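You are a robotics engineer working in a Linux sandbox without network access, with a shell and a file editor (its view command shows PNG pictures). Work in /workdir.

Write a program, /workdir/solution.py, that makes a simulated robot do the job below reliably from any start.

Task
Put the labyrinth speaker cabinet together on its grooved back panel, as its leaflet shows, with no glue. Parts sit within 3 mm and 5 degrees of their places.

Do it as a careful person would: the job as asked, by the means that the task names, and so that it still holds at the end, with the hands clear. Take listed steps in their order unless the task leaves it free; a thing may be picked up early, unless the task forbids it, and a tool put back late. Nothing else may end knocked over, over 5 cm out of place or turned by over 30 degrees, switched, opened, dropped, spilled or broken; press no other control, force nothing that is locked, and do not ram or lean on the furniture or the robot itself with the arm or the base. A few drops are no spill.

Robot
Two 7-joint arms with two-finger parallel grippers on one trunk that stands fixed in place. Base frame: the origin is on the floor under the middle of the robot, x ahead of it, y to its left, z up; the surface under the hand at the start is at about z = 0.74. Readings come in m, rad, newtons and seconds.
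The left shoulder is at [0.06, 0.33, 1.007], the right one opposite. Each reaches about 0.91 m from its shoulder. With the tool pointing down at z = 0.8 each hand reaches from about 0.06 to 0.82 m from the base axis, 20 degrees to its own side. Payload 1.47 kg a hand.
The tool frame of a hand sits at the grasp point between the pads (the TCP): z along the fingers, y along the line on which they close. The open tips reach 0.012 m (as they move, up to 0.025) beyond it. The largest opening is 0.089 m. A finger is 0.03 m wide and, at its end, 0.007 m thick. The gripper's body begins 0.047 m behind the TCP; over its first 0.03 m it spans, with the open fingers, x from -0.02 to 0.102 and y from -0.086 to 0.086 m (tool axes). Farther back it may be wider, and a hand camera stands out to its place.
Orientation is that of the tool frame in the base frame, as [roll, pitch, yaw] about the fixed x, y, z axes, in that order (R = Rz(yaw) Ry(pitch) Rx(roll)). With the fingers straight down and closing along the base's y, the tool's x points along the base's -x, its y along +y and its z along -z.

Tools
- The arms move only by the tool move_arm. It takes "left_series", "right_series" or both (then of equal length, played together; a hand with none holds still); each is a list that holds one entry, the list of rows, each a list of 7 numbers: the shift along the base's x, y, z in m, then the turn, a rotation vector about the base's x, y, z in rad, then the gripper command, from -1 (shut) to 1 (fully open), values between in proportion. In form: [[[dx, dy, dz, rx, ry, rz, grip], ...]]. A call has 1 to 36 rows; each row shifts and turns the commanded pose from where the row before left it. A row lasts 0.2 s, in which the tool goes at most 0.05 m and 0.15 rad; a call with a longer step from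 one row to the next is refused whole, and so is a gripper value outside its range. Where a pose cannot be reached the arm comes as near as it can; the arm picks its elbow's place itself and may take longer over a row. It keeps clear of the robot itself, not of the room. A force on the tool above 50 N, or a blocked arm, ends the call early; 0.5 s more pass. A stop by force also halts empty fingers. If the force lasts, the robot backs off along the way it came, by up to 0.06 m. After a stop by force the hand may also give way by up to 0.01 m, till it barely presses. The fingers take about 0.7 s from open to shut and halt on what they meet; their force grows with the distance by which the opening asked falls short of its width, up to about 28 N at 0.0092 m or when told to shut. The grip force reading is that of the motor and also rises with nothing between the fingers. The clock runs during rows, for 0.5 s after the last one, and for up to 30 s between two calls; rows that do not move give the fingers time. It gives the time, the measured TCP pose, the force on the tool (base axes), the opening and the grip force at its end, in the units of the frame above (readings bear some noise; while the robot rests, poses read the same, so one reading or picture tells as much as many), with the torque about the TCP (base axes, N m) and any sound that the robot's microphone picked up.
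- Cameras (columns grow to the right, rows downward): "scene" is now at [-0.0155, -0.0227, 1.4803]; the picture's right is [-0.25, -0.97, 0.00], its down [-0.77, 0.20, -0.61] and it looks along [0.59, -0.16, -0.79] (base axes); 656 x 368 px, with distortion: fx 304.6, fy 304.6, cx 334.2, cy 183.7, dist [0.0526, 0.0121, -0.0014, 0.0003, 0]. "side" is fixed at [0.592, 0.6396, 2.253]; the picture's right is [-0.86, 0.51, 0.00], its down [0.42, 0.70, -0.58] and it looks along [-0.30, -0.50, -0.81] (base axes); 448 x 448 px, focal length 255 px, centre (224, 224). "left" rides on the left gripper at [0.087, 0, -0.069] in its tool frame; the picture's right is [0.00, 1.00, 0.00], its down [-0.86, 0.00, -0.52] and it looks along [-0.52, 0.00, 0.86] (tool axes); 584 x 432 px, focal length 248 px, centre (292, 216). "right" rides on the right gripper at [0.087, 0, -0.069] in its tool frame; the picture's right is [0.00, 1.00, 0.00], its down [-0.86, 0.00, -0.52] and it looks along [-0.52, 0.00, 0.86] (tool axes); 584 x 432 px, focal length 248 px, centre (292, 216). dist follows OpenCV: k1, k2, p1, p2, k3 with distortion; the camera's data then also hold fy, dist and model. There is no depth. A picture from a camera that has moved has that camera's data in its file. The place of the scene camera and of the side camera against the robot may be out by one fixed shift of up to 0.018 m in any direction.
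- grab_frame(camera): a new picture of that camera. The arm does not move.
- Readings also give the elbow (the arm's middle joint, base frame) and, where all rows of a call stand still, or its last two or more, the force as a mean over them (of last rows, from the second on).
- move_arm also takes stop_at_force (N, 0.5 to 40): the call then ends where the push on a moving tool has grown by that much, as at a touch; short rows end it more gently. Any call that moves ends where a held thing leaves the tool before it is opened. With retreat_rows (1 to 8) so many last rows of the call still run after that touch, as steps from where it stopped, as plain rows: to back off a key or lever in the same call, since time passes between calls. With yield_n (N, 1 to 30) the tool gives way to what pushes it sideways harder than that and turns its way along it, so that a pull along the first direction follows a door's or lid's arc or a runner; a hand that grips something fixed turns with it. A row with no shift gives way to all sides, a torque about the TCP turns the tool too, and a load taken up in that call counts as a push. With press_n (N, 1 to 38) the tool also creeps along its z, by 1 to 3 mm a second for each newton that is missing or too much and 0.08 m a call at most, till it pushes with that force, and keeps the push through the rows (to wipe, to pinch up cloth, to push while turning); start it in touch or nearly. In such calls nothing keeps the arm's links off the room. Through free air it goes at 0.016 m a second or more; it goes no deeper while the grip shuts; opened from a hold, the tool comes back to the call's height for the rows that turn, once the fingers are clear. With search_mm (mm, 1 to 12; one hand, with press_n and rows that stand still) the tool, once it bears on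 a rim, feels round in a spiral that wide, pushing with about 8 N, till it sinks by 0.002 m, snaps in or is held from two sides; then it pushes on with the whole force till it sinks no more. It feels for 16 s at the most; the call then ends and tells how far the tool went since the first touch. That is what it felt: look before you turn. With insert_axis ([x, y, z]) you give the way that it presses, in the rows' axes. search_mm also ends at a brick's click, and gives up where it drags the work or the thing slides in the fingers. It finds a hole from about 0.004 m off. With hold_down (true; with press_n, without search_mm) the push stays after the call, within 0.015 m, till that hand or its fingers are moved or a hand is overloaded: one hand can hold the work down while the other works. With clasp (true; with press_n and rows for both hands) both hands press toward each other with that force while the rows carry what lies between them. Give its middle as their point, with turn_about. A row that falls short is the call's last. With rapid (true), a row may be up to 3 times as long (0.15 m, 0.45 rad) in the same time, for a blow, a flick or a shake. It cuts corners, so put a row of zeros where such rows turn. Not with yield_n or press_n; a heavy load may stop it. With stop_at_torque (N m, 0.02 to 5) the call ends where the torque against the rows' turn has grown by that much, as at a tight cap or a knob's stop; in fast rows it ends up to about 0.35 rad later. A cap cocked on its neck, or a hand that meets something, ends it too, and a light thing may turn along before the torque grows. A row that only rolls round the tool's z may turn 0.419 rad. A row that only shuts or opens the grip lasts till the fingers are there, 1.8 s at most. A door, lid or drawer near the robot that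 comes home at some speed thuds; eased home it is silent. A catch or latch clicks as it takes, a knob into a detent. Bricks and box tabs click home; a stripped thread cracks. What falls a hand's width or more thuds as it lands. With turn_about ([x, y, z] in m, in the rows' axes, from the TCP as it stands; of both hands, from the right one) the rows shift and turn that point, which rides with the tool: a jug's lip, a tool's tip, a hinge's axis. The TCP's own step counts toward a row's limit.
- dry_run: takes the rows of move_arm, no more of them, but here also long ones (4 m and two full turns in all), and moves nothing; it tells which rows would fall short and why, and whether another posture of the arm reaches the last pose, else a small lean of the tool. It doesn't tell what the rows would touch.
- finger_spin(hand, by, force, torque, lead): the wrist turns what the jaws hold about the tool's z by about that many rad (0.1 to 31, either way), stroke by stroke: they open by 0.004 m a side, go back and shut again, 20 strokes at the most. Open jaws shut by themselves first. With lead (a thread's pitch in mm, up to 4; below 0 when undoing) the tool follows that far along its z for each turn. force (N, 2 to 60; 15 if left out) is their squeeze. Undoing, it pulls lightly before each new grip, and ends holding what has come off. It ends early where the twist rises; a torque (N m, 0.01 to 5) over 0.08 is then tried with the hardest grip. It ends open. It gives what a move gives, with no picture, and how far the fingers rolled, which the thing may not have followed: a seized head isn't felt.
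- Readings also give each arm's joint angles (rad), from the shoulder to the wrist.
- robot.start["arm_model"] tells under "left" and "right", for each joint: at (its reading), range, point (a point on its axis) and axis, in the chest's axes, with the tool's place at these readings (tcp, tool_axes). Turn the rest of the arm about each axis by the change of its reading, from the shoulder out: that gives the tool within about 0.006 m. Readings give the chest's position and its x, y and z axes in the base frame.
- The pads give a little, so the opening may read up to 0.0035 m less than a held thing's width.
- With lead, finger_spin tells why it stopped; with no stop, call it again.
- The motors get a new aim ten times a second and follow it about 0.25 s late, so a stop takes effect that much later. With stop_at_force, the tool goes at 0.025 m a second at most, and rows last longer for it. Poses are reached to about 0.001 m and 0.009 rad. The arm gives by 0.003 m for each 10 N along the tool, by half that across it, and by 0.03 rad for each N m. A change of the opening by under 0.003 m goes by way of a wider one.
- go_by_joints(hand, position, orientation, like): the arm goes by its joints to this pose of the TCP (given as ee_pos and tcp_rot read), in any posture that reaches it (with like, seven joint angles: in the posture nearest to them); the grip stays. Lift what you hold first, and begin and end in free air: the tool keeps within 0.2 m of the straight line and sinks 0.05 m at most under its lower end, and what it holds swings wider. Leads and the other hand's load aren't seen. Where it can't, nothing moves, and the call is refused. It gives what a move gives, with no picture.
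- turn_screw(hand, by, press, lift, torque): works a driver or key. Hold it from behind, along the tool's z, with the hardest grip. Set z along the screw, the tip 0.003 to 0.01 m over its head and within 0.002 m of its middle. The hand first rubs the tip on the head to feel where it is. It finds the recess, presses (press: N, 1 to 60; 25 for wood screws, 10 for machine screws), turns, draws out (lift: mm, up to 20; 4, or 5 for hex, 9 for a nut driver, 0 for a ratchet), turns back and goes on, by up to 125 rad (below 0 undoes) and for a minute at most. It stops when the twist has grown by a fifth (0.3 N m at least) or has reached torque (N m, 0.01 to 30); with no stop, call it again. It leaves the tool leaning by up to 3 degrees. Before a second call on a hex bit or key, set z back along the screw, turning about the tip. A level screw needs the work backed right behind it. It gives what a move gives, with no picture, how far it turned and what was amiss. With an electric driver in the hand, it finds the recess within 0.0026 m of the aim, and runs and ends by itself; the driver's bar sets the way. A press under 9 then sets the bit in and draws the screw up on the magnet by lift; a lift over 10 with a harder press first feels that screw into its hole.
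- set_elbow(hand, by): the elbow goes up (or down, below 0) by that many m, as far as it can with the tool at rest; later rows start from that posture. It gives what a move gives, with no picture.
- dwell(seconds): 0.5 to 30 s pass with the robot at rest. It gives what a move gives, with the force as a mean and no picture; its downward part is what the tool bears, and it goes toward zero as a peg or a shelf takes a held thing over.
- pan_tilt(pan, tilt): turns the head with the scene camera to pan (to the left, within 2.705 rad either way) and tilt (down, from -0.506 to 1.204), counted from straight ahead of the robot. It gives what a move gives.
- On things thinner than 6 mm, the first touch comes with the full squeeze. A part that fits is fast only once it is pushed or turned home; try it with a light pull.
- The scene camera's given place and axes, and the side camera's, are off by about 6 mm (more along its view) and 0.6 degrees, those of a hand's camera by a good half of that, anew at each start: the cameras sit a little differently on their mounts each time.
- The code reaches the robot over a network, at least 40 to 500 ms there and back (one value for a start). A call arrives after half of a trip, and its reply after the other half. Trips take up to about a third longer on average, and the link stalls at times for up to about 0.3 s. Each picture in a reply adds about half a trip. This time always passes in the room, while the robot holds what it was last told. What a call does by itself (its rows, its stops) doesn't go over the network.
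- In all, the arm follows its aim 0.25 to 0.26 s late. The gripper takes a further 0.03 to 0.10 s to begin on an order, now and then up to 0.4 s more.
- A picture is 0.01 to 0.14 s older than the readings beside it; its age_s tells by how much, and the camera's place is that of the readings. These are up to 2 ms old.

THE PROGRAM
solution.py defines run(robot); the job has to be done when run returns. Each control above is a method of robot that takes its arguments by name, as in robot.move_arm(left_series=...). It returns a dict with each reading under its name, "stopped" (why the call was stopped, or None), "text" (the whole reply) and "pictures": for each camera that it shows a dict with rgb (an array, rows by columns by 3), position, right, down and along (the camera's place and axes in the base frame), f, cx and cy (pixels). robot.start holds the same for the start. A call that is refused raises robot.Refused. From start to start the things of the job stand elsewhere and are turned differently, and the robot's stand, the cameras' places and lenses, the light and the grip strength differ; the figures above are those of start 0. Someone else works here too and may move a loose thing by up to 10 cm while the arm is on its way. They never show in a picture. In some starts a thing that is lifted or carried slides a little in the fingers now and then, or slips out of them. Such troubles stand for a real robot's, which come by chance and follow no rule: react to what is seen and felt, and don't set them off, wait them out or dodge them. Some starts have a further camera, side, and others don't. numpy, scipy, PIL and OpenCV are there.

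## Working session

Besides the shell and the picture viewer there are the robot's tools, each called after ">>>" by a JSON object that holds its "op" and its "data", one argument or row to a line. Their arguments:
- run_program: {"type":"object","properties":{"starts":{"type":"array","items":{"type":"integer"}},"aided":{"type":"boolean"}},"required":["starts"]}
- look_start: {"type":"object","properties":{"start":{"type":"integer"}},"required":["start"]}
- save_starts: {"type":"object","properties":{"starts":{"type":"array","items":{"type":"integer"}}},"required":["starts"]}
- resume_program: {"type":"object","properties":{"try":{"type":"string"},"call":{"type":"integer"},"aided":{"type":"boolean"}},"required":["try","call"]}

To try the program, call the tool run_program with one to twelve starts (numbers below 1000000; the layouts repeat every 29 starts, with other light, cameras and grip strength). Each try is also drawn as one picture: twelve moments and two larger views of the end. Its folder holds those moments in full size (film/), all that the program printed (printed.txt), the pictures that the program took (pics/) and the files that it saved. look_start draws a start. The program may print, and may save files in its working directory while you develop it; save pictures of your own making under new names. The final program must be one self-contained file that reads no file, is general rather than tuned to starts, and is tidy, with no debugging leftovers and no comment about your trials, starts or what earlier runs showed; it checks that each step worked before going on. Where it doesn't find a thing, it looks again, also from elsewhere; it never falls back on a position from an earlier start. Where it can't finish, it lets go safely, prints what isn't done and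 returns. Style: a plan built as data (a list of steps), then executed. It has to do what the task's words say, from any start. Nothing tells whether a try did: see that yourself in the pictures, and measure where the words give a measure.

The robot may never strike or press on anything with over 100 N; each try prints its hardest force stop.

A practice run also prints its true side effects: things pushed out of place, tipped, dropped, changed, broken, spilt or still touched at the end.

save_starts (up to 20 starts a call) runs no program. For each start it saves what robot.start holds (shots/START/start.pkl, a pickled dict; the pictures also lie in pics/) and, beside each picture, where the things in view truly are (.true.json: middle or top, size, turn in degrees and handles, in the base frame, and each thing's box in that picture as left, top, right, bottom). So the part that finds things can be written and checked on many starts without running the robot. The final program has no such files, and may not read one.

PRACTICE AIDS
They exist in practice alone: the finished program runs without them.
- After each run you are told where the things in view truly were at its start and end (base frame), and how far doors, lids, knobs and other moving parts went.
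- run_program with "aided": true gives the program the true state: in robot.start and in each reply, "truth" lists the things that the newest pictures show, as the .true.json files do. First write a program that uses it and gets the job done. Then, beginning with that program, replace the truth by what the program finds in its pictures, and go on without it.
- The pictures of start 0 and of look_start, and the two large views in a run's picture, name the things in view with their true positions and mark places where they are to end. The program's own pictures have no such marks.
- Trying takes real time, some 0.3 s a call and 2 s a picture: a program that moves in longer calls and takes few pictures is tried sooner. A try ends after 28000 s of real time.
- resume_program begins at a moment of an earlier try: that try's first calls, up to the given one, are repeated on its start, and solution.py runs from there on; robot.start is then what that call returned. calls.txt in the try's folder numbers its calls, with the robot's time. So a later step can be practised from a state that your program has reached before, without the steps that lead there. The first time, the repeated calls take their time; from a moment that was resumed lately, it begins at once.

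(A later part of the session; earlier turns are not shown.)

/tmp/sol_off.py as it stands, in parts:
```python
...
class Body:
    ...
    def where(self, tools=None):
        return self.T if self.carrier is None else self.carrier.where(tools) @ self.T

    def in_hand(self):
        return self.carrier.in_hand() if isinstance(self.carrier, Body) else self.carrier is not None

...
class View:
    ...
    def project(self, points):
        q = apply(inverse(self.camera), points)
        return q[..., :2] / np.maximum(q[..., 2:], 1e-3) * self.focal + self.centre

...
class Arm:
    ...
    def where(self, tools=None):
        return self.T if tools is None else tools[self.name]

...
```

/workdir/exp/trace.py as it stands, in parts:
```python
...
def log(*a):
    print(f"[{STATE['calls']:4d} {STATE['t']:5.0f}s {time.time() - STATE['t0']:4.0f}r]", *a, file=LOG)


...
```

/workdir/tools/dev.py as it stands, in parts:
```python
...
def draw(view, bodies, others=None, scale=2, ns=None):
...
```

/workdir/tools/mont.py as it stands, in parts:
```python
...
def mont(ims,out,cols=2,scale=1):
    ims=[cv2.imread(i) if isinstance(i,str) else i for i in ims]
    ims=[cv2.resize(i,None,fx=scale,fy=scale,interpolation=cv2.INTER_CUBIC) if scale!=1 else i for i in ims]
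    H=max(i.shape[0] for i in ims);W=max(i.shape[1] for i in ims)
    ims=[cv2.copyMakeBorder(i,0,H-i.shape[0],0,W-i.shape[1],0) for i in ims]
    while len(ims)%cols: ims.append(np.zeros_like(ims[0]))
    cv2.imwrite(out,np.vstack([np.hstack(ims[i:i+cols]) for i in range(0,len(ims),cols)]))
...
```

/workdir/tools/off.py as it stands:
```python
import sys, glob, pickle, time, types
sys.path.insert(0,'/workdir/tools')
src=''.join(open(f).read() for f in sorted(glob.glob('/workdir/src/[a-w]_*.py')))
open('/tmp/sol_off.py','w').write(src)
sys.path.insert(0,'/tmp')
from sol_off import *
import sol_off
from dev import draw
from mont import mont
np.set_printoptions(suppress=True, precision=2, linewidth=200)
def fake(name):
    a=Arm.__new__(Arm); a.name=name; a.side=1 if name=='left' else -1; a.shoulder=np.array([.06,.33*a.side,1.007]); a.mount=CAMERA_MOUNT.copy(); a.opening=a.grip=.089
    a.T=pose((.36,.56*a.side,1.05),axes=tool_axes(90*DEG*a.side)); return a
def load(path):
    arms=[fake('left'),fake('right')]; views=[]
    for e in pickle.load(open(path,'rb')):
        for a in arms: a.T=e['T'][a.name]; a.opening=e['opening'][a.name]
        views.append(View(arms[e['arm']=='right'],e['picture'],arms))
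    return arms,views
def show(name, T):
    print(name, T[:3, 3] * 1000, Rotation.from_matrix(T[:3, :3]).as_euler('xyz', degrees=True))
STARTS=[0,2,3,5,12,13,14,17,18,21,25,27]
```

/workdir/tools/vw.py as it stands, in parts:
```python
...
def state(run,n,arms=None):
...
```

```bash
cd /workdir && sed -n '/^\[  55/,/^\[  95/p' runs/030_start46/log.txt | cut -c1-230;  sed -n '/^\[ 185/,/^\[ 212/p' runs/030_start47/log.txt | cut -c1-230; cat exp/dl.py exp/dl5.py exp/fall2.py
```

```text
[  55    88s   63r]   fit back panel v[7, 8, 9, 10, 11, 12, 13, 14, 15, 16] r12 sup 1.00/7978 moved [ 2.  -1.9 -0. ] [-0.  -0.   0.1] -> [596.9 -15.  747.5] [   0.     0.  -179.5]
[  55    88s   63r]   mount left [-3.2 -2.1 -2.7] [-0.  -0.  -0.3]
[  55    88s   63r]   mount right [ 0.1  1.  -8. ] [-0.2 -0.3 -0.1]
[  55    88s   70r]   fit baffle v[1, 2, 3, 4, 5, 6] r4 sup 0.99/1036 moved [-0.1 -0.2  0. ] [-0.   0.   0.1] -> [ 499.9 -317.1  774. ] [  -0.    -0.  -104.1]
[  55    88s  101r]   fit rack v[1, 2, 3, 4, 5, 6] r4 sup 0.94/3212 moved [-0.4  0.5 -0. ] [0.  0.  0.2] -> [605.4 230.9 750. ] [ -0.    0.  -81.8]
[  55    88s  112r]   fit dowel block v[1, 2, 3, 4, 5, 6] r4 sup 0.91/558 moved [ 0.4  0.1 -0. ] [ 0.   0.  -0.2] -> [ 674.3 -274.7  750. ] [  0.    0.  -79.5]
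[  55    88s  116r]   fit damper v[1, 2, 3, 4, 5, 6] r4 sup 0.87/178 moved [-0.1  0.3 -0. ] [ 0.  -0.  -0.8] -> [ 762.9 -302.1  763. ] [ 0.  -0.  24.6]
[  55    88s  120r]   fit damper v[1, 2, 3, 4, 5, 6] r4 sup 0.86/152 moved [-0.1  0.4 -0. ] [ 0.  -0.   1.5] -> [836.2 343.5 763. ] [-0.  -0.  72.7]
[  55    88s  122r] STEP first divider
[  55    88s  123r]  pick divider left at [486.6 213.7 778. ] [ -0.    0.  -81.8] grasp [ 0.   0.  29.2] [180.   0. 180.] spare 0.28 wrist 2.08
[  58   122s  135r]   fit rack v[17] r5 sup 0.95/869 moved [-0.2  0.1 -0. ] [0. 0. 0.] -> [605.2 231.  750. ] [ -0.    0.  -81.7]
[  58   122s  135r]   fit divider v[17] r5 sup 0.88/113 moved [ 0.1  0.1 -0. ] [-0.   0.  -0.1] 
[  63   130s  139r]   holds 8.7 F [-0.1  0.   0. ] q [ 0.8  0.2 -0.5  2.3  0.2  0.6  1.9]
[  64   131s  140r]  move enter 1 value 0.0
[  66   139s  145r]     move_arm left {} [-1.7 -5.  80.6] [12.1  0.2  0.2] F [-0.2  0.  -0.2] op 0.2 ['stopped in row 33 (left hand): the held thing left the tool; the comma'] 
[  73   146s  149r]   fit back panel v[18, 19] r5 sup 0.91/1869 moved [ 0.2 -0.1 -0. ] [-0. -0.  0.] -> [597.1 -15.1 747.5] [   0.     0.  -179.5]
[  73   146s  149r]   fit divider v[18, 19] r4 sup 0.18/180 moved [-0.6 -0.7  0. ] [ 0. -0.  0.] 
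[  73   146s  149r]   fit divider v[18, 19] r4 sup 0.30/218 moved [ 0.5 -1.4  0. ] [0.  0.  0.1] 
[  73   146s  149r]   fit divider v[18, 19] r4 sup 0.23/195 moved [ 0.2 -2.6  0. ] [ 0.  -0.   0.1] 
[  73   146s  149r]   fit divider v[18, 19] r4 sup 0.43/256 moved [ 0.5  0.5 -0. ] [0. 0. 0.] 
[  73   146s  149r]   fit divider v[18, 19] r5 sup 0.19/180 moved [-0.1 -0.  -0. ] [ 0. -0.  0.] 
[  73   146s  149r]   fit divider v[18, 19] r14 sup 0.19/180 moved [-0.1 -0.  -0. ] [ 0. -0.  0.] 
[  73   146s  149r] RECOVER Trouble the divider is not where it was
[  82   159s  157r]   LOSE divider [634.8   4.  779. ] [  0.   -0.  -89.5]
[  82   159s  158r]   audit [20, 21, 22] bac0.95/2731 baf0.99/282 rac0.92/2432 div0.88/372 div0.95/267 sho0.94/252 sho0.90/144 lon0.93/409 lon0.99/495 dow0.88/188 dow0.74/35 dow0.77/35 dam0.70/88 dam0.98/42
[  84   163s  160r]     go_by_joints left {} [614.  -20.7 980.3] [180.  -12.1  50.6] F [0.7 0.4 0.9] op 89.0 [] [ 0.7  0.7 -0.2  1.1 -0.1  1.4  1.5]
[  92   174s  174r]   FALLEN divider v[23, 24, 25] from [634.8   4.  779. ] [  0.   -0.  -89.5] -> [638.6  15.6 785. ] [  0.    0.  -77.3] 8s ('flat', 0.88) TRUE [639.  15. 785.] yaw 103.0 tilt 0
[  92   174s  174r]   audit [23, 24, 25] bac1.00/2573 baf0.99/274 rac0.93/2430 div0.86/355 div0.94/278 sho0.91/253 sho0.87/146 lon0.98/408 lon0.99/495 dow0.90/186 dow0.74/35 dow0.94/35 dam0.76/88 dam0.84/43 div0.88/410
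[  92   174s  174r] STEP first divider
[  92   174s  175r]  pick divider left at [638.6  15.6 785. ] [  0.    0.  -77.3] grasp [ 0.   0.  29.2] [180.   0. 180.] spare 0.064 wrist -0.75
[  95   186s  180r]   fit divider v[26, 23, 24, 25] r5 sup 0.83/527 moved [ 0.1 -0.1 -0. ] [ 0.  -0.   0.1] -> [638.7  15.5 785. ] [ -0.   -0.  102.8]
[ 185   377s  333r]   FALLEN divider v[34, 35, 36] from [572.2  -8.3 863.1] [  7.4   3.3 165.7] -> [586.9 -22.1 755.1] [-81.5   8.2 144.5] 5s ('free', 0.93) TRUE [587. -22. 754.] yaw -36.0 tilt 82
[ 185   377s  334r]   audit [34, 35, 36] bac0.98/1941 baf1.00/300 rac0.94/1534 div0.92/283 sho0.96/208 sho0.97/198 lon0.98/366 lon0.98/330 dow0.90/364 dow0.91/34 dow0.76/70 dow0.93/70 dam0.94/162 dam0.88/56 div0.96/90 div0.93/291
[ 185   377s  334r] STEP third divider
[ 185   377s  342r]  pick divider left at [586.8 -22.1 754.6] [-81.9   8.2 144.5] grasp [28.  16.2  0. ] [90.  0.  0.] spare 0.098 wrist -0.0
[ 190   402s  353r]   fit divider v[37, 34, 35, 36] r5 sup 0.95/418 moved [ 0.1  0.1 -0.1] [0.3 0.3 0.1] -> [586.9 -22.  754.4] [ 81.9  -7.8 -35.5]
[ 197   417s  360r] RECOVER Trouble the divider does not come between the fingers
[ 203   430s  365r]     go_by_joints right {} [611.6 -42.5 980.3] [-179.8  -11.8  140.3] F [0.  0.8 0.7] op 88.7 [] [ 0.2  0.7  0.3  1.1 -0.   1.5 -2. ]
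[ 211   441s  372r]   LOSE divider [586.9 -22.  754.4] [ 81.9  -7.8 -35.5]
[ 211   441s  373r]   audit [38, 39, 40] bac0.97/2168 baf1.00/354 rac0.94/1372 div0.98/288 sho0.97/181 sho0.98/175 lon0.97/318 lon0.97/293 dow0.89/402 dow0.95/61 dow0.79/70 dow0.76/70 dam0.93/187 dam0.87/60 div0.93/136
[ 220   455s  384r]   FALLEN divider v[41, 42, 43] from [586.9 -22.  754.4] [ 81.9  -7.8 -35.5] -> [604.4  27.7 744.5] [-90.   0. 140.] 5s ('flat', 0.96) TRUE [604.  28. 744.] yaw -40.0 tilt 90
[ 220   455s  385r]   audit [41, 42, 43] bac0.96/2171 baf1.00/352 rac0.94/1388 div0.98/288 sho0.97/184 sho0.98/177 lon0.98/322 lon0.96/297 dow0.89/402 dow0.92/59 dow0.83/70 dow0.77/70 dam0.94/187 dam0.86/59 div0.93/132 div0.96/300
[ 220   455s  385r] STEP third divider
[ 220   455s  394r]  pick divider left at [604.4  27.7 744.5] [-90.   0. 140.] grasp [28.  16.2  0. ] [90.  0.  0.] spare 0.075 wrist -0.08
[ 225   479s  403r]   fit divider v[44, 41, 42, 43] r5 sup 0.97/432 moved [ 0.   0.1 -0. ] [ 0. -0.  0.] -> [604.5  27.8 744.5] [ 90.  -0. -40.]
[ 231   489s  407r]   holds 59.9 F [-0.1  0.1 -0.1] q [ 0.5  0.9  0.   1.4 -0.   0.9 -0.2]
[ 232   491s  417r]  move hand over [449.   34.4 903.7] [-45.  -0. 180.] value 14.9
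[ 239   511s  432r]   hold divider v[45, 46] moved [ 0.3 -0.1 -0.6] [-0.   0.2  0.1]  sup 0.85
[ 244   520s  438r]   holds 9.2 F [-0.1  0.2 -0. ] q [ 0.2 -0.   0.4  2.4  1.2  0.7 -0.4]
[ 246   524s  441r]  move enter 0 value 0.0
[ 251   532s  447r]   hold divider v[47] moved [-0.5  0.   0. ] [-0.   0.1  0. ]  sup 0.83
[ 251   532s  448r]   fit back panel v[47] r5 sup 0.97/858 moved [-0.2  0.1  0. ] [-0. -0. -0.] -> [ 578.8 -170.3  747.5] [  0.    0.  100.2]
[ 255   536s  452r]   hold divider v[48] moved [ 0.5  0.1 -0.5] [0.  0.6 0.1]  sup 0.80
[ 255   536s  452r]   fit back panel v[48] r5 sup 0.85/565 moved [0.2 0.  0. ] [ 0.  0. -0.] -> [ 579.  -170.3  747.5] [  0.    0.  100.2]
[ 259   542s  456r]     move_arm right {'stop_at_force': 1.5} [-1.3  5.6  2.2] [-12.1  -0.1  -0.2] F [0.  0.3 0.5] op 8.8 ['stopped in row 3 (right hand): the force on the tool changed by as muc'] 
[ 260   547s  460r]     move_arm right {'press_n': 4} [-0.6  0.1  0.4] [ 0.2  0.3 -0.2] F [-0.2 -0.8  4. ] op 8.8 [] 
[ 261   550s  462r]     move_arm right {'press_n': 9} [-1.1 -0.1  0.3] [ 0.1  0.3 -0.1] F [-2.4 -1.6  8.4] op 8.8 [] 
[ 261   550s  462r]   leave [-1.1 -0.1  0.3] [ 0.1  0.3 -0.1] q [ 0.4  0.5  0.1  1.9 -0.   0.8  0.3]
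[ 268   558s  467r]   fit back panel v[49, 50] r5 sup 0.94/1748 moved [ 0.1 -0.1  0. ] [-0. -0. -0.] -> [ 579.1 -170.4  747.5] [  0.    0.  100.2]
[ 268   558s  467r]   fit divider v[49, 50] r4 sup 0.99/162 moved [ 0.2 -0.4 -0.1] [ 0.  -0.  -0.2] 
[ 268   558s  467r]   fit divider v[49, 50] r4 sup 0.60/178 moved [ 0.1 -1.4 -0.3] [-0.   0.  -0.2] 
[ 268   558s  467r]   fit divider v[49, 50] r4 sup 0.66/198 moved [ 0.1  0.9 -0.3] [ 0.   0.  -0.2] 
[ 268   558s  467r]   fit divider v[49, 50] r4 sup 0.71/207 moved [ 0.  -1.   0.1] [ 0.1  0.2 -0.1] 
[ 268   558s  467r]   fit divider v[49, 50] r5 sup 0.98/162 moved [ 0.1 -0.4 -0. ] [ 0.1 -0.  -0.2] 
[ 268   558s  467r]   SEATED [-0.4 -0.1 -0. ] [-0.  -0.1 -0.2]
[ 268   558s  468r] STEP first damper
[ 268   558s  468r]  pick damper right at [735.6 -90.5 763. ] [  0.   -0.  -15.2] grasp [ 0.   0.  14.6] [180.   0. 180.] spare 0.008 wrist 0.71
[ 271   563s  470r]   fit damper v[51] r5 sup 0.93/74 moved [-0.3  0.2 -0. ] [ 0.   0.  -0.2] -> [735.3 -90.3 763. ] [ -0.   -0.  164.5]
[ 275   570s  473r]   holds 46.0 F [-0.1  0.2 -0.1] q [ 0.3  1.2 -0.   0.7  0.   1.2  0.6]
[ 276   572s  474r]  move enter 0 value 0.2
[ 279   577s  478r]   hold damper v[52] moved [-0.6 -0.1  0. ] [-0.1 -0.8 -0. ]  sup 0.92
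[ 279   577s  478r]   fit back panel v[52] r5 sup 0.96/514 moved [-0.1  0.   0. ] [-0.  0.  0.] -> [ 579.  -170.4  747.5] [  0.    0.  100.2]
[ 282   580s  481r]   hold damper v[53] moved [ 0.1 -0.   0. ] [-0.1 -0.2 -0. ]  sup 0.94
[ 282   580s  481r]   fit back panel v[53] r5 sup 0.99/473 moved [ 0.2 -0.1 -0. ] [-0.  0.  0.] -> [ 579.2 -170.5  747.5] [  0.    0.  100.2]
[ 288   591s  488r]     move_arm right {'stop_at_force': 4} [ 0.1 -0.5 -0.1] [-0.3  0.  -0. ] F [-0.5 -0.7  0.8] op 46.0 ['stopped in row 16 (right hand): the force on the tool changed by as mu'] 
[ 288   591s  488r]   leave [ 0.1 -0.5 -0.1] [-0.3  0.  -0. ] q [ 0.5  0.5 -0.2  1.9  0.1  0.7  1.6]
[ 295   598s  493r]   fit back panel v[54, 55] r5 sup 0.93/1281 moved [-0.1  0.  -0. ] [0. 0. 0.] -> [ 579.1 -170.5  747.5] [  0.    0.  100.3]
[ 295   598s  493r]   fit damper v[54, 55] r5 sup 0.96/80 moved [-1.  -0.8 -0.2] [-0.1 -0.1  0. ] 
[ 295   598s  493r]   SEATED [-1.  -0.8 -0.2] [-0.1 -0.1  0. ]
[ 295   598s  493r] STEP second damper
[ 295   598s  493r]  pick damper right at [ 751.9 -416.7  763. ] [  0.   0. -83.] grasp [ 0.   0.  14.6] [180.   0. 180.] spare 0.027 wrist -1.72
[ 298   607s  497r]   fit damper v[56] r5 sup 0.99/74 moved [ 0.3 -0.2 -0. ] [-0.   0.  -3.8] -> [ 752.2 -416.9  763. ] [  0.   -0.  -86.8]
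[ 303   615s  501r]   holds 46.3 F [-0.   0.1 -0.1] q [-0.1  1.1  0.   1.  -0.   1.1 -1.7]
[ 304   617s  502r]  move enter 0 value 0.1
[ 307   621s  506r]   hold damper v[57] moved [-0.1 -0.   0. ] [ 0.  -0.5  0. ]  sup 0.98
[ 307   621s  507r]   fit back panel v[57] r5 sup 0.96/552 moved [ 0.2  0.1 -0. ] [ 0.  0. -0.] -> [ 579.3 -170.4  747.5] [  0.    0.  100.2]
[ 310   625s  510r]   hold damper v[58] moved [ 0. -0.  0.] [-0.  0.  0.]  sup 0.96
[ 310   625s  510r]   fit back panel v[58] r5 sup 0.98/515 moved [-0.4 -0.  -0. ] [-0.  0. -0.] -> [ 578.8 -170.4  747.5] [  0.    0.  100.2]
[ 314   633s  515r]     move_arm right {'stop_at_force': 4} [ 0.5 -0.  -0.5] [-0.1 -0.  -0.2] F [ 0.  -0.2  0.8] op 46.3 ['stopped in row 16 (right hand): the force on the tool changed by as mu'] 
[ 314   633s  515r]   leave [ 0.5 -0.  -0.5] [-0.1 -0.  -0.2] q [ 0.3  0.5  0.1  1.9 -0.1  0.7 -1.3]
[ 321   641s  520r]   fit back panel v[59, 60] r5 sup 0.91/1463 moved [ 0.3 -0.1  0. ] [ 0. -0. -0.] -> [ 579.1 -170.6  747.5] [  0.    0.  100.2]
[ 321   641s  520r]   fit damper v[59, 60] r5 sup 0.95/80 moved [ 0.8  0.2 -0.1] [-0.2  0.2  0.2] 
[ 321   641s  520r]   SEATED [ 0.8  0.2 -0.1] [-0.2  0.2  0.2]
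[ 321   641s  520r] STEP first short wall
[ 321   641s  520r]   ASIDE baffle
[ 321   641s  521r]  pick baffle right at [ 558.7 -395.6  774. ] [  -0.    -0.  -102.5] grasp [109.4   0.   14.9] [180.   0.  90.] spare 0.219 wrist -0.03
[ 324   647s  523r]   fit baffle v[61] r5 sup 0.98/293 moved [ 0. -0. -0.] [-0. -0. -0.] -> [ 558.7 -395.6  774. ] [   0.    -0.  -102.6]
[ 329   655s  527r]   holds 21.0 F [ 0.4 -0.  -0.2] q [-0.1  0.4 -0.2  2.1  0.1  0.7 -0.2]
[ 330   657s  528r]  move enter 0 value 0.0
[ 333   663s  534r]   hold baffle v[62] moved [ 0.5 -0.2  0. ] [0.1 0.3 0.1]  sup 0.74
[ 335   668s  536r]     move_arm right {'stop_at_force': 3} [ 64.8 123.7  -3.5] [  0.3   0.9 170. ] F [ 0.1 -0.5 -3.3] op 21.0 ['stopped in row 6 (right hand): the force on the tool changed by as muc'] 
[ 338   672s  539r]  pick short wall right at [581.4 194.4 778. ] [ -0.    0.  -65.1] grasp [15.   0.  28.8] [180. -15. 180.] spare 0.008 wrist -1.22
[ 341   678s  542r]   fit rack v[63] r5 sup 0.98/761 moved [0.2 0.4 0. ] [ 0. -0. -0.] -> [581.6 194.8 750. ] [  0.    0.  -65.1]
[ 341   678s  542r]   fit short wall v[63] r5 sup 0.94/96 moved [-0.3 -0.2  0. ] [-0.  -0.  -0.1] 
[ 345   686s  548r]   holds 12.0 F [-0.2  0.1  0.1] q [ 0.6  1.2  0.3  0.7 -0.   1.2 -1.3]
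[ 346   687s  549r]  move enter 0 value 0.2
[ 349   694s  554r]   hold short wall v[64] moved [ 0.6  0.  -0. ] [0.  1.3 0. ]  sup 0.89
[ 349   694s  554r]   fit back panel v[64] r5 sup 0.99/747 moved [0.1 0.1 0. ] [-0. -0. -0.] -> [ 579.2 -170.4  747.5] [  0.    0.  100.2]
[ 353   698s  558r]   hold short wall v[65] moved [ 0.2  0.  -0. ] [-0.   0.6  0. ]  sup 0.96
[ 353   698s  558r]   fit back panel v[65] r5 sup 0.96/601 moved [ 0.1 -0.1 -0. ] [ 0. -0.  0.] -> [ 579.3 -170.5  747.5] [  0.    0.  100.2]
[ 359   706s  563r]     move_arm right {'stop_at_force': 1.5} [0.9 5.2 6.1] [-12.1  -0.1   0. ] F [ 0.3 -0.3 -0.8] op 12.0 ['stopped in row 2 (right hand): the force on the tool changed by as muc'] 
[ 360   710s  567r]     move_arm right {'press_n': 4} [-1.3  1.5  1.4] [0.1 0.3 0. ] F [-0.4  0.3  3.4] op 12.0 [] 
[ 361   713s  569r]     move_arm right {'press_n': 9} [-1.7  1.6 -0.4] [ 0.1  0.3 -0.1] F [-2.4 -0.5  7.5] op 12.0 [] 
[ 361   713s  569r]   leave [-1.7  1.6 -0.4] [ 0.1  0.3 -0.1] q [ 0.3  0.3 -0.2  2.2  0.2  0.4 -0.2]
[ 368   721s  575r]   fit back panel v[66, 67] r5 sup 0.94/1915 moved [ 0.2 -1.7 -0. ] [-0.  -0.   0.2] -> [ 579.5 -172.2  747.5] [  0.    0.  100.4]
[ 368   721s  575r]   fit short wall v[66, 67] r4 sup 0.94/228 moved [ 0.2 -0.1  0.2] [-0.  0. -0.] 
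[ 368   721s  575r]   fit short wall v[66, 67] r4 sup 0.64/233 moved [ 0.2  1.  -0.3] [-0.1  0.   0.1] 
[ 368   721s  575r]   fit short wall v[66, 67] r4 sup 0.67/236 moved [ 0.3 -0.8 -0.2] [-0.  -0.1  0. ] 
[ 368   721s  575r]   fit short wall v[66, 67] r4 sup 0.54/273 moved [ 0.3 -0.1 -0. ] [ 0.  -0.   0.2] 
[ 368   721s  575r]   fit short wall v[66, 67] r5 sup 0.93/228 moved [ 0.1 -0.1  0. ] [ 0.   0.  -0.1] 
[ 368   721s  575r]   SEATED [-0.1 -0.1  0. ] [ 0.  -0.  -0.1]
[ 368   721s  575r] STEP second short wall
[ 368   721s  576r]  pick short wall left at [617.9 211.6 778. ] [  0.    0.  -65.1] grasp [ 0.   0.  29.2] [180.   0. 180.] spare 0.152 wrist -0.83
[ 373   731s  581r]   fit rack v[68] r5 sup 0.92/740 moved [-0.3 -0.1 -0. ] [ 0. -0.  0.] -> [581.3 194.6 750. ] [  0.    0.  -65.1]
[ 373   731s  581r]   fit short wall v[68] r5 sup 1.00/119 moved [0.3 0.  0. ] [-0.  0. -0.] 
[ 378   740s  586r]   holds 12.1 F [0.1 0.2 0.1] q [ 0.1  0.5  0.1  1.8 -0.1  0.8 -0.9]
[ 379   742s  588r]  move enter 0 value 0.0
[ 382   747s  593r]   hold short wall v[69] moved [-0.1  0.1 -0. ] [ 0.  -0.3  0. ]  sup 0.90
[ 382   747s  593r]   fit back panel v[69] r5 sup 0.94/879 moved [ 0.1 -0.   0. ] [-0.  0. -0.] -> [ 579.6 -172.2  747.5] [  0.    0.  100.4]
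[ 386   752s  597r]   hold short wall v[70] moved [ 0.1 -0.1 -0.5] [ 0.1 -0.1 -0.1]  sup 0.98
[ 386   752s  597r]   fit back panel v[70] r5 sup 0.89/569 moved [-0.1  0.2  0. ] [-0.  0.  0.] -> [ 579.5 -172.   747.5] [  0.    0.  100.4]
< truncated lines 132-254 >
...276 moved [-0.   0.1  0. ] [-0.  0. -0.] -> [ 788.9 -247.1  750. ] [ -0.    0.  118.2]
[ 684  1337s 1068r]   holds 6.1 F [ 0.   0.1 -0.1] q [-0.1  1.   0.4  1.2 -0.5  0.9  0.4]
[ 684  1337s 1068r]   (drop due after 0.3s of carrying)
[ 686  1337s 1070r]   DROPPED dowel [ 779.3 -231.   780.9] [  0.    0.  178.4] in panel [ -94.1 -186.    33.4]
[ 686  1342s 1070r] RECOVER Astray the dowel has left the fingers
[ 686  1342s 1070r]   LOSE dowel [ 779.3 -231.   780.9] [  0.    0.  178.4]
[ 697  1362s 1081r]   FALLEN dowel v[113, 114, 115] from [ 779.3 -231.   780.9] [  0.    0.  178.4] -> [18.  0. 14.] [0. 0. 0.] 0s ('flat', -0.25) TRUE [ 780. -230.  764.] yaw -63.0 tilt 0
[ 697  1362s 1082r]   audit [113, 114, 115] bac0.91/2740 baf1.00/790 baf0.57/164 div0.89/174 sho0.90/342 sho0.96/165 lon0.99/350 dow0.93/663 dow0.88/109 dow0.89/111 dam0.97/119 dam0.91/75 div0.95/252 div0.99/111 lon0.97/548 dow0.6
[ 697  1362s 1082r] STEP second dowel
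[ 697  1362s 1082r]  pick dowel right at [ 779.8 -231.   764. ] [  0.    0.  118.4] grasp [ 3.8  0.  26.8] [180. -12. 180.] spare 0.051 wrist 0.28
[ 700  1372s 1086r]   fit dowel block v[116] r5 sup 0.83/263 moved [0.2 0.1 0. ] [-0.  0. -0.] -> [ 788.6 -247.1  750. ] [  0.    0.  118.4]
[ 705  1380s 1090r]   holds 5.7 F [0.3 0.2 0. ] q [-0.1  1.   0.4  1.2 -0.5  0.8  0.4]
[ 706  1382s 1091r]  move enter 0 value 0.0
[ 709  1388s 1097r]   fit back panel v[117] r5 sup 0.87/929 moved [0.1 0.1 0. ] [0.  0.  0.1] -> [ 579.  -173.4  747.5] [  0.    0.  100.9]
[ 709  1388s 1097r]   fit dowel hole v[117] r4 sup 0.98/44 moved [-0.  -0.1 -0. ] [ 0. -0. -0.] 
[ 713  1392s 1100r]   fit back panel v[118] r5 sup 0.84/843 moved [-0.  -0.1 -0. ] [ 0. -0.  0.] -> [ 579.  -173.5  747.5] [  0.   0. 101.]
[ 713  1392s 1100r]   fit dowel hole v[118] r4 sup 0.97/32 moved [-0. -0. -0.] [ 0. -0.  0.] 
[ 714  1394s 1102r]   dowel in hand [-1.7  0.  26.5] [180.  -12.1  -0. ] hole [-0. -0.]
[ 720  1401s 1107r]     move_arm right {'stop_at_force': 1.5} [ 3.2 -0.7 14.7] [-0.3 15.9  0. ] F [ 0.  -0.8  0.2] op 5.7 ['stopped in row 3 (right hand): the force on the tool changed by as muc'] 
[ 721  1406s 1112r]     move_arm right {'press_n': 4} [0.3 0.3 1.9] [-0.   0.1  0.3] F [0.1 0.6 4. ] op 5.7 [] 
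[ 722  1409s 1115r]     move_arm right {'press_n': 9} [ 0.3 -0.5  1.9] [-0.1  0.2  0.3] F [-1.1 -0.2  8.5] op 5.7 [] 
[ 722  1409s 1115r]   leave [ 0.3 -0.5  1.9] [-0.1  0.2  0.3] q [-0.3  0.8  0.9  1.5 -0.5  1.  -1.1]
[ 728  1420s 1122r]     move_arm right {'stop_at_force': 3} [631.4 -77.3 847.1] [-179.8    0.   101.1] F [1.  0.7 0.1] op 0.0 ['stopped in row 6 (right hand): the force on the tool changed by as muc'] 
[ 729  1421s 1124r]     move_arm right {'press_n': 8} [632.7 -76.3 846.9] [179.6  -0.1 101.1] F [-0.3 -0.2  7. ] op 0.0 [] 
[ 730  1423s 1125r]   SEATED [-0.  -0.  -0.1] [0. 0. 0.]
[ 730  1423s 1125r] STEP third dowel
[ 730  1423s 1125r]  pick dowel right at [ 797.2 -263.   764. ] [ -0.   -0.  118.4] grasp [ 3.8  0.  26.8] [180. -12. 180.] spare 0.038 wrist 0.23
[ 733  1429s 1129r]   fit dowel block v[119] r5 sup 0.91/188 moved [-0.3  0.2  0. ] [-0.   0.   0.1] -> [ 788.3 -246.9  750. ] [  0.    0.  118.5]
[ 740  1440s 1134r]   holds 5.8 F [ 0.  -0.2  0. ] q [-0.1  1.   0.3  1.1 -0.4  0.9  0.3]
[ 740  1440s 1134r]   (drop due after 1.5s of carrying)
[ 741  1442s 1135r]  move enter 0 value 0.0
[ 744  1442s 1139r]   DROPPED dowel [ 734.  -261.8  857.2] [ 0.3  0.1 -1.7] in panel [-116.1 -135.4  109.7]
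[ 744  1447s 1139r] RECOVER Astray the dowel has left the fingers
[ 744  1447s 1139r]   LOSE dowel [ 734.  -261.8  857.2] [ 0.3  0.1 -1.7]
[ 762  1481s 1161r]   sighted [123, 124, 125] True [ 764.5 -272.   743. ] [100.8 -90.    0. ] [10.5] TRUE [ 764. -270.  743.] yaw 9.0 tilt 90
[ 762  1481s 1161r]   FALLEN dowel v[120, 121, 122] from [ 734.  -261.8  857.2] [ 0.3  0.1 -1.7] -> [ 764.5 -272.   743. ] [100.8 -90.    0. ] 13s ('flat', 1.05) TRUE [ 764. -270.  743.] yaw 9.0 tilt 90
[ 762  1481s 1163r]   audit [120, 121, 122] bac0.91/2506 baf1.00/856 baf0.57/154 div0.99/73 sho0.90/320 sho0.97/169 lon1.00/324 dow0.98/555 dow0.98/111 dam0.95/87 dam0.97/76 div0.92/259 div0.98/119 lon0.96/503 dow0.80/87 dow0.59/5
[ 762  1481s 1163r] STEP third dowel
[ 762  1481s 1172r]  pick dowel right at [ 764.5 -272.   743. ] [100.8 -90.    0. ] grasp [21.4 13.5  0. ] [ 90.   0. -90.] spare 0.032 wrist -0.01
[ 765  1500s 1180r]   sighted [126] True [ 764.3 -270.8  743. ] [101.2 -90.    0. ] [10.5] TRUE [ 764. -270.  743.] yaw 9.0 tilt 90
[ 773  1511s 1187r]   holds 30.2 F [-0.   0.1  0.2] q [-0.1  1.1  0.3  1.  -0.3  1.1  0. ]
[ 774  1513s 1197r]  move set down [450.   0. 743.] [-0. 90.  0.] value 25.3
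[ 778  1531s 1208r]     move_arm right {'stop_at_force': 3} [110.3  25.7 -65.1] [-128.5   89.9  130.7] F [-0.1 -0.7  0.1] op 30.2 ['stopped in row 6 (right hand): the force on the tool changed by as muc'] 
[ 781  1536s 1219r]  pick dowel left at [448.9   0.3 743. ] [-0. 90.  0.] grasp [22.2  0.  19. ] [  0. -90.   0.] spare 0.2 wrist 0.78
[ 786  1555s 1228r]   sighted [128] True [448.6   0.4 743. ] [179.9 -90.    0. ] [10.5] TRUE [449.   1. 743.] yaw 89.0 tilt 90
[ 794  1567s 1235r]   holds 6.0 F [-0.2  1.   2.3] q [ 0.2  0.5  0.5  2.  -0.4  0.7  0.9]
[ 795  1569s 1246r]  move hand over [447.7  -4.2 909.2] [ 45.1   0.  -28.6] value 15.4
[ 802  1593s 1263r]   hold dowel v[130, 131] moved [ 0.5 -0.  -0. ] [ 0.  -0.4  0. ]  sup 0.82
[ 806  1601s 1268r]   holds 5.7 F [-0.2 -0.1  0.2] q [ 1.8 -0.3 -1.1  2.6  1.  -0.  -3. ]
[ 808  1604s 1271r]  move enter 1 value 0.1
[ 813  1614s 1278r]   fit back panel v[132] r5 sup 0.92/624 moved [-0.  -0.4  0. ] [ 0.  -0.  -0.1] -> [ 578.9 -173.8  747.5] [  0.    0.  100.9]
[ 813  1614s 1278r]   fit dowel hole v[132] r4 sup 1.00/36 moved [ 0.2  0.1 -0. ] [-0.  0. -0.] 
[ 817  1617s 1282r]   fit back panel v[133] r5 sup 0.86/575 moved [-0.4  0.3 -0. ] [ 0. -0. -0.] -> [ 578.6 -173.6  747.5] [  0.    0.  100.9]
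[ 817  1617s 1282r]   fit dowel hole v[133] r4 sup 0.90/21 moved [ 0.2 -0.  -0. ] [-0.  0. -0.] 
[ 818  1619s 1283r]   dowel in hand [ 0.4  0.  27.2] [180.    0.2  -0. ] hole [ 0.2 -0. ]
[ 824  1626s 1288r]     move_arm right {'stop_at_force': 1.5} [-2.3  0.7 15. ] [  0.1 -16.1   0. ] F [-1.  -0.2  0. ] op 5.7 ['stopped in row 3 (right hand): the force on the tool changed by as muc'] 
[ 825  1631s 1293r]     move_arm right {'press_n': 4} [-0.1 -0.3  0. ] [ 0.2 -0.3 -0.2] F [ 0.  -0.3  3.3] op 5.7 [] 
[ 826  1634s 1296r]     move_arm right {'press_n': 9} [ 0.  -1.7 -0.3] [ 0.1 -0.3 -0.2] F [-1.3 -0.9  8.6] op 5.7 [] 
[ 826  1634s 1296r]   leave [ 0.  -1.7 -0.3] [ 0.1 -0.3 -0.2] q [ 1.3  0.4 -0.9  2.1  0.4  0.8 -1.6]
[ 832  1644s 1301r]     move_arm right {'stop_at_force': 3} [ 494.8 -102.4  847.1] [-179.8    0.3  100.7] F [-0.2 -0.2  0.9] op 0.0 ['stopped in row 6 (right hand): the force on the tool changed by as muc'] 
[ 833  1646s 1303r]     move_arm right {'press_n': 8} [ 496.3 -102.3  847. ] [-179.9    0.1  100.7] F [-1.4 -0.   7.4] op 0.0 [] 
[ 834  1648s 1304r]   SEATED [ 0.2 -0.  -0. ] [0. 0. 0.]
[ 834  1648s 1304r] STEP fourth dowel
[ 834  1648s 1304r]  pick dowel right at [ 814.  -294.5  764. ] [  0.    0.  118.4] grasp [ 7.4  0.  25.6] [180. -24. 180.] spare 0.061 wrist -0.42
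[ 836  1653s 1306r]     go_by_joints right {} [ 666.5 -312.7  980. ] [179.8 -23.8  28.6] F [ 0.1 -1.5  0.4] op 22.2 [] [-0.1  0.2  0.1  1.9  0.3  0.7 -0.7]
[ 838  1656s 1308r]   fit dowel block v[134] r5 sup 0.83/163 moved [-0.2  0.1  0. ] [0. 0. 0.] -> [ 788.3 -246.9  750. ] [  0.    0.  118.4]
[ 845  1666s 1312r]   holds 6.1 F [0.  0.1 0.4] q [-0.1  1.   0.1  1.3  0.2  0.6 -0.7]
[ 845  1666s 1312r]   (drop due after 1.0s of carrying)
[ 846  1668s 1314r]  move enter 0 value 0.2
[ 849  1668s 1315r]   DROPPED dowel [ 813.7 -295.3  857.4] [-0.3 -0.2 28.4] in panel [-163.9 -207.9  109.9]
[ 849  1672s 1315r] RECOVER Astray the dowel has left the fingers
[ 849  1672s 1315r]   LOSE dowel [ 813.7 -295.3  857.4] [-0.3 -0.2 28.4]
[ 858  1690s 1325r]   FALLEN dowel v[135, 136, 137] from [ 813.7 -295.3  857.4] [-0.3 -0.2 28.4] -> [-54.   0.  14.] [0. 0. 0.] 0s ('flat', -0.25) TRUE [ 814. -294.  764.] yaw -63.0 tilt 0
[ 858  1690s 1326r]   audit [135, 136, 137] bac0.91/2348 baf0.99/1007 baf0.51/112 div0.99/86 sho0.86/283 sho0.90/131 lon1.00/279 dow0.99/617 dam1.00/51 dam0.96/76 div0.95/177 div0.89/124 lon0.95/506 dow0.61/87 dow0.71/58 dow0.45/2
[ 858  1690s 1326r] STEP fourth dowel
[ 858  1690s 1326r]  pick dowel right at [ 814.2 -294.8  764. ] [  0.    0.  118.4] grasp [ 7.4  0.  25.6] [180. -24. 180.] spare 0.06 wrist -0.42
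[ 861  1698s 1330r]   fit dowel block v[138] r5 sup 0.93/163 moved [ 0.1 -0.1  0. ] [ 0.  0. -0.] -> [ 788.9 -247.7  750. ] [  0.    0.  118.4]
[ 866  1707s 1333r]   holds 5.9 F [-0. -0. -0.] q [-0.1  1.   0.2  1.3  0.1  0.6 -0.6]
[ 867  1708s 1334r]  move enter 0 value 0.2
[ 870  1714s 1338r]   fit back panel v[139] r5 sup 0.86/767 moved [ 0.5  0.  -0. ] [ 0.  0. -0.] -> [ 579.1 -173.6  747.5] [  0.    0.  100.9]
[ 870  1714s 1338r]   fit dowel hole v[139] r4 sup 1.00/34 moved [ 0.3  0.  -0. ] [-0.  0.  0.] 
[ 874  1718s 1341r]   fit back panel v[140] r5 sup 0.76/702 moved [ 0.1 -0.1 -0. ] [ 0.  0. -0.] -> [ 579.2 -173.6  747.5] [  0.    0.  100.8]
[ 874  1718s 1341r]   fit dowel hole v[140] r4 sup 1.00/18 moved [ 0.5 -0.3 -0. ] [ 0.  0. -0.] 
[ 875  1720s 1342r]   dowel in hand [-3.9  0.  26.1] [180. -24.  -0.] hole [ 0.5 -0.3]
[ 877  1723s 1344r]     move_arm right {'stop_at_force': 1.5} [ 2.1 -0.5 15.3] [-0.2 15.9  0.1] F [ 0.4  0.  -0.1] op 5.9 ['stopped in row 3 (right hand): the force on the tool changed by as muc'] 
[ 878  1728s 1349r]     move_arm right {'press_n': 4} [0.1 0.1 4. ] [0.1 0.1 0.2] F [-0.2  1.3  3.4] op 5.9 [] 
[ 879  1731s 1352r]     move_arm right {'press_n': 9} [ 0.1 -0.5  4.2] [0.1 0.2 0.2] F [-2.2  1.   8.4] op 5.9 [] 
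[ 879  1731s 1352r]   leave [ 0.1 -0.5  4.2] [0.1 0.2 0.2] q [-0.4  0.3  0.4  2.1  0.4  0.9 -2.1]
[ 885  1742s 1358r]     move_arm right {'stop_at_force': 3} [ 527.  -268.9  847.3] [179.8   0.1 100.6] F [0.7 0.2 0.9] op 0.0 ['stopped in row 6 (right hand): the force on the tool changed by as muc'] 
[ 886  1744s 1360r]     move_arm right {'press_n': 8} [ 529.2 -268.8  846.8] [179.5   0.1 100.6] F [-0.4  0.2  7. ] op 0.0 [] 
[ 887  1745s 1362r]   SEATED [ 0.5 -0.3 -0.2] [0. 0. 0.]
[ 887  1745s 1362r] STEP baffle
[ 896  1759s 1372r]   audit [141, 142, 143] bac0.85/3693 baf1.00/911 baf0.62/124 rac0.83/261 div0.90/251 sho0.84/378 sho0.88/378 lon0.99/497 dow0.95/318 dam0.89/111 dam0.80/159 div0.88/257 div0.85/279 lon0.97/512 dow0.68/87 dow0.7
[ 896  1759s 1372r]  pick baffle right at [ 556.5 -411.1  774. ] [0. 0. 0.] grasp [109.4   0.    7.9] [180.   0. -90.] spare 0.113 wrist 1.54
[ 899  1766s 1375r]   fit baffle v[144] r5 sup 0.97/301 moved [ 0.6 -0.9 -0. ] [-0.  -0.   0.2] -> [ 557.2 -412.   774. ] [-0.  -0.   0.2]
[ 903  1773s 1378r]   holds 20.7 F [ 0.5 -0.1 -0.3] q [-0.1  0.7 -0.   1.6  0.   0.8  1.4]
[ 903  1773s 1378r]   (drop due after 5.5s of carrying)
[ 904  1775s 1380r]  move enter 0 value 0.3
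[ 907  1775s 1385r]   DROPPED baffle [ 577.9 -169.8  881.1] [  0.2  10.  100.9] in panel [  4.1   0.7 133.6]
[ 919  1803s 1397r]   audit [145, 146, 147] bac0.94/1446 baf0.99/1234 baf0.53/299 rac0.84/259 dow0.93/314 dow0.82/33 dow0.97/33 dow0.88/33 dow0.94/33
[ 919  1803s 1397r]   fit baffle v[145, 146, 147] r5 sup 0.99/1234 moved [0. 0. 0.] [0. 0. 0.] 
[ 919  1803s 1397r]   SEATED [-0.  -0.1  0.4] [0. 0. 0.]
[ 921  1809s 1400r] END
import sys; sys.path.insert(0,'/workdir/tools')
from vw import *
def cases(sel=None):
    k=-1
    for f in sorted(glob.glob('/workdir/runs/028_*/cases.pkl')):
        run=f.split('/')[3]
        for c in pickle.load(open(f,'rb')):
            k+=1
            if sel is not None and k not in sel: continue
            v0,B,arms=state(run,c['views'][0]); views=[v0]+[state(run,n,arms)[0] for n in c['views'][1:]]
            close=[state(run,c[n],arms)[0] for n in ('close','close2')]
            b=Bench.__new__(Bench); b.arms=arms; b.bodies=B; b.panel=next(x for x in B if x.shape is PANEL); b.missing=[]; b.failed_grasps=[]; b.false_finds=[]
            for x in B:
                if x.carrier is not None and not isinstance(x.carrier,Arm) and (x.carrier.shape is PANEL or x.shape is DOWEL): x.play=SEATED
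            b.clutter=Clutter.__new__(Clutter); b.clutter.depth=c['state']['clutter']
            if k in (15,22,29,30,6,5): b.bodies=[x for x in B if x.shape is not DOWEL or x.carrier]
            t=c['truth'][0]; T=pose(t['centre'],t['yaw']*DEG)@pose(axes=spin((0,t['tilt']*DEG,0)))
            yield k,b,views,close,T,c['last']
if __name__=='__main__':
    ims=[]
    for k,b,views,close,T,last in cases():
        row=[]
        for v in views+close[1:]:
            x,y=v.project(T[:3,3][None])[0]; r=26 if v in views else 39
            im=cv2.getRectSubPix(v.image.astype(np.uint8),(2*r,2*r),(float(x),float(y)))
            row.append(cv2.resize(im,(120,120),interpolation=cv2.INTER_CUBIC))
        row=np.hstack(row+[np.zeros((120,8,3),np.uint8)]); cv2.putText(row,str(k),(2,14),0,.5,(255,0,0),2); ims.append(row)
    cv2.imwrite('/workdir/view/z.png',np.vstack([np.hstack(ims[i:i+4]) for i in range(0,32,4)])[...,::-1])
import sys; sys.path.insert(0,'/workdir/exp')
from dl import *
out=[]
for k,b,views,close,T,last in cases():
    ss=[Sight(v,b.bodies) for v in close]; up=abs(T[2,2])>.5
    turned=[turned_about(T[:3,3],UP*y)@T for y in np.arange(0,np.pi if not up else .1,.15)]
    near=np.array([shifted(A,s*MM) for A in turned for s in grid(range(-6,7,2),range(-6,7,2),[0])])
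    r=[]
    for s in (ss,ss[:1],ss[1:]):
        ps,sc=climb(DOWEL,near,s,3*MM,LEVEL,10); r.append(f'{sc[0]*100:.0f}')
        if s is ss: e=np.linalg.norm(ps[0][:3,3]-T[:3,3])*1e3
    out.append(f"{k}{'u' if up else ''}:{'/'.join(r)}({e:.1f})")
print(' '.join(out))
import sys; sys.path.insert(0,'/workdir/tools')
from vw import *
def setup(run,ns):
    b=bench_of(run); v0,B,arms=state(run,ns[0]); b.arms=arms; b.bodies=B; b.panel=next(x for x in B if x.shape is PANEL)
    return b,[v0]+[state(run,n,arms)[0] for n in ns[1:]]
if __name__=='__main__':
    b,views=setup('025_start40',[50,51,52]); c=np.array([.4803,-.0406,.8174])
    T=pose(c,axes=Rotation.from_euler('xyz',[-89,-26.4,33.5],degrees=True).as_matrix())
    part=Body(DAMPER,pose((.4842,-.0385,.778),34.2*DEG)); area=c[:2]+np.array([[-.13],[.13]])
    ss=[Sight(v,b.bodies) for v in views]
    print('true rate',rate(DAMPER,T[None],ss,.002),[s.colour_votes(DAMPER,T[None]).ravel() for s in ss], fit(Body(DAMPER,T),views,b.bodies,FREE,(3,2,1.5)))
    t=time.time()
    for poses,scores in b.guesses(part,views,area): print([(P[:3,3].round(3).tolist(),round(float(s),2)) for P,s in zip(poses[:4],scores)], time.time()-t)
    print(b.search_fallen(part,views,area) is not None); show('p',part.T)
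    mont([draw(v,[Body(DAMPER,T)],scale=2)[100:600,350:850] for v in views],'/workdir/view/m0.png',3)
```

```bash
cd /workdir && cat > tools/lr.sh <<'E'
#!/bin/bash
# lr.sh run from to [width] : log lines between two call numbers
awk -v a=$2 -v b=$3 '{n=substr($0,2,4)+0} n>=a&&n<=b' /workdir/runs/$1/log.txt | sed -E 's/ +/ /g; s/ [0-9]+s +[0-9]+r\]/]/; s/\[ /[/g; s/-?0\. /0 /g; s/-?0\.\]/0]/g' | cut -c1-${4:-170} | head -${5:-40}
E
chmod +x tools/lr.sh; tools/lr.sh 030_start49 344 400; cat > exp/hd.py <<'E'
import sys; sys.path.insert(0,'/workdir/tools')
from vw import *
ims=[]
for run,ns in (('030_start47',(99,100)),('030_start46',(135,136))):
    for n in ns:
        v,B,arms=state(run,ns[0]); v=state(run,n,arms)[0]
        p=next(b for b in B if b.in_hand()); x,y=v.project(p.where(v.tools)[:3,3])
        im=draw(v,[p],scale=5); x,y=int(x*5),int(y*5); ims.append(np.pad(im,((200,200),(200,200),(0,0)))[y:y+400,x:x+400])
mont(ims,'/workdir/view/m0.png',4)
E
python3 exp/hd.py
```

```text
[344] DROPPED long wall [394.3 -31.9 862.8] [-12.2 1. 69.6] in panel [1.3 -80.6 115.3]
[351] fit back panel v[69, 70] r5 sup 0.72/2199 moved [0.1 0.1 0 ] [0 0 0] -> [470.4 -58.4 747.5] [0 0 -110.2]
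[351] fit long wall v[69, 70] r4 sup 0.49/468 moved [0.7 2.1 -0.1] [0 0 0.1] 
[351] fit long wall v[69, 70] r4 sup 0.61/498 moved [-0.1 1.4 0.4] [0 -0.1 0.3] 
[351] fit long wall v[69, 70] r4 sup 0.66/507 moved [0.4 1.6 0.7] [0 0.3 -0.4] 
[351] fit long wall v[69, 70] r4 sup 0.71/628 moved [0 0.7 -0.1] [-0.2 -0.1 0 ] 
[351] fit long wall v[69, 70] r5 sup 0.72/628 moved [0 -0.1 0 ] [-0.1 0 0 ] 
[351] SEATED [0 -0.6 5.9] [0.3 0.1 0 ]
[351] RECOVER Trouble the long wall does not sit in its place
[362] audit [71, 72, 73] bac0.90/3209 baf1.00/467 rac0.89/527 div0.95/228 div0.95/266 sho0.99/286 lon0.91/813 lon1.00/92 dow0.91/76 dam0.84/142 dam0.79/161 div0.98/208 sh
[362] STEP first long wall
[362] pick long wall left at [406.3 -34.9 784.9] [0.5 0 69.8] grasp [0 0 29.2] [180 0 180] spare 0.216 wrist -1.01
[367] fit back panel v[74] r5 sup 0.92/949 moved [0 0 0] [0 0 0] -> [470.4 -58.4 747.5] [0 0 -110.2]
[367] fit long wall v[74] r5 sup 0.88/189 moved [0 0.1 0 ] [0 -0.1 0 ] 
[371] holds 12.0 F [-0.2 0 0.1] q [0.5 0.4 0.4 2.1 -0.2 0.7 -1. ]
[372] move enter 0 value 0.0
[374] move_arm left {} [-0.8 7.7 83.5] [-5.7 0.4 -0.3] F [-1.3 -0.9 0.5] op 0.1 ['stopped in row 7 (left hand): the held thing left the tool; the comman'] 
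[381] fit back panel v[75, 76] r5 sup 0.71/2289 moved [-0.2 0.1 0 ] [0 0 0] -> [470.2 -58.4 747.5] [0 0 -110.2]
[381] fit long wall v[75, 76] r4 sup 0.47/468 moved [-0.4 1.2 -0.1] [0 0 -0.2] 
[381] fit long wall v[75, 76] r4 sup 0.65/497 moved [-0.7 1.2 0.6] [0 -0.2 0.1] 
[381] fit long wall v[75, 76] r4 sup 0.71/508 moved [-0.2 1.2 0.7] [0 0.3 -0.6] 
[381] fit long wall v[75, 76] r4 sup 0.77/614 moved [-0.6 0.6 -0.1] [0 0 -0.2] 
[381] fit long wall v[75, 76] r5 sup 0.77/614 moved [0 0 0] [0 0 0] 
[381] SEATED [0.6 -0.6 5.8] [0 0 -0.2]
[381] RECOVER Trouble the long wall does not sit in its place
[385] go_by_joints right {} [434.2 -49.9 980.1] [-179.9 -12.1 150.5] F [0.2 0.1 1.1] op 88.8 [] [-0.2 0.1 0.7 1.9 0.1 1.3 -2.1]
[393] audit [77, 78, 79] bac0.90/3340 baf1.00/463 rac0.87/528 div0.96/233 div0.97/266 sho0.99/325 lon0.91/821 lon0.99/89 dow0.88/76 dam0.86/142 dam0.79/157 div0.94/260 sh
[393] STEP first long wall
[393] pick long wall left at [406.3 -34.3 784.8] [0.3 -0.1 69.6] grasp [0 0 29.2] [180 0 180] spare 0.218 wrist -1.02
[398] fit back panel v[80] r5 sup 0.88/963 moved [0.1 0 0 ] [0 0 0] -> [470.5 -58.4 747.5] [0 0 -110.2]
[398] fit long wall v[80] r5 sup 0.92/189 moved [-0.1 0 0 ] [0 0 0] 
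```

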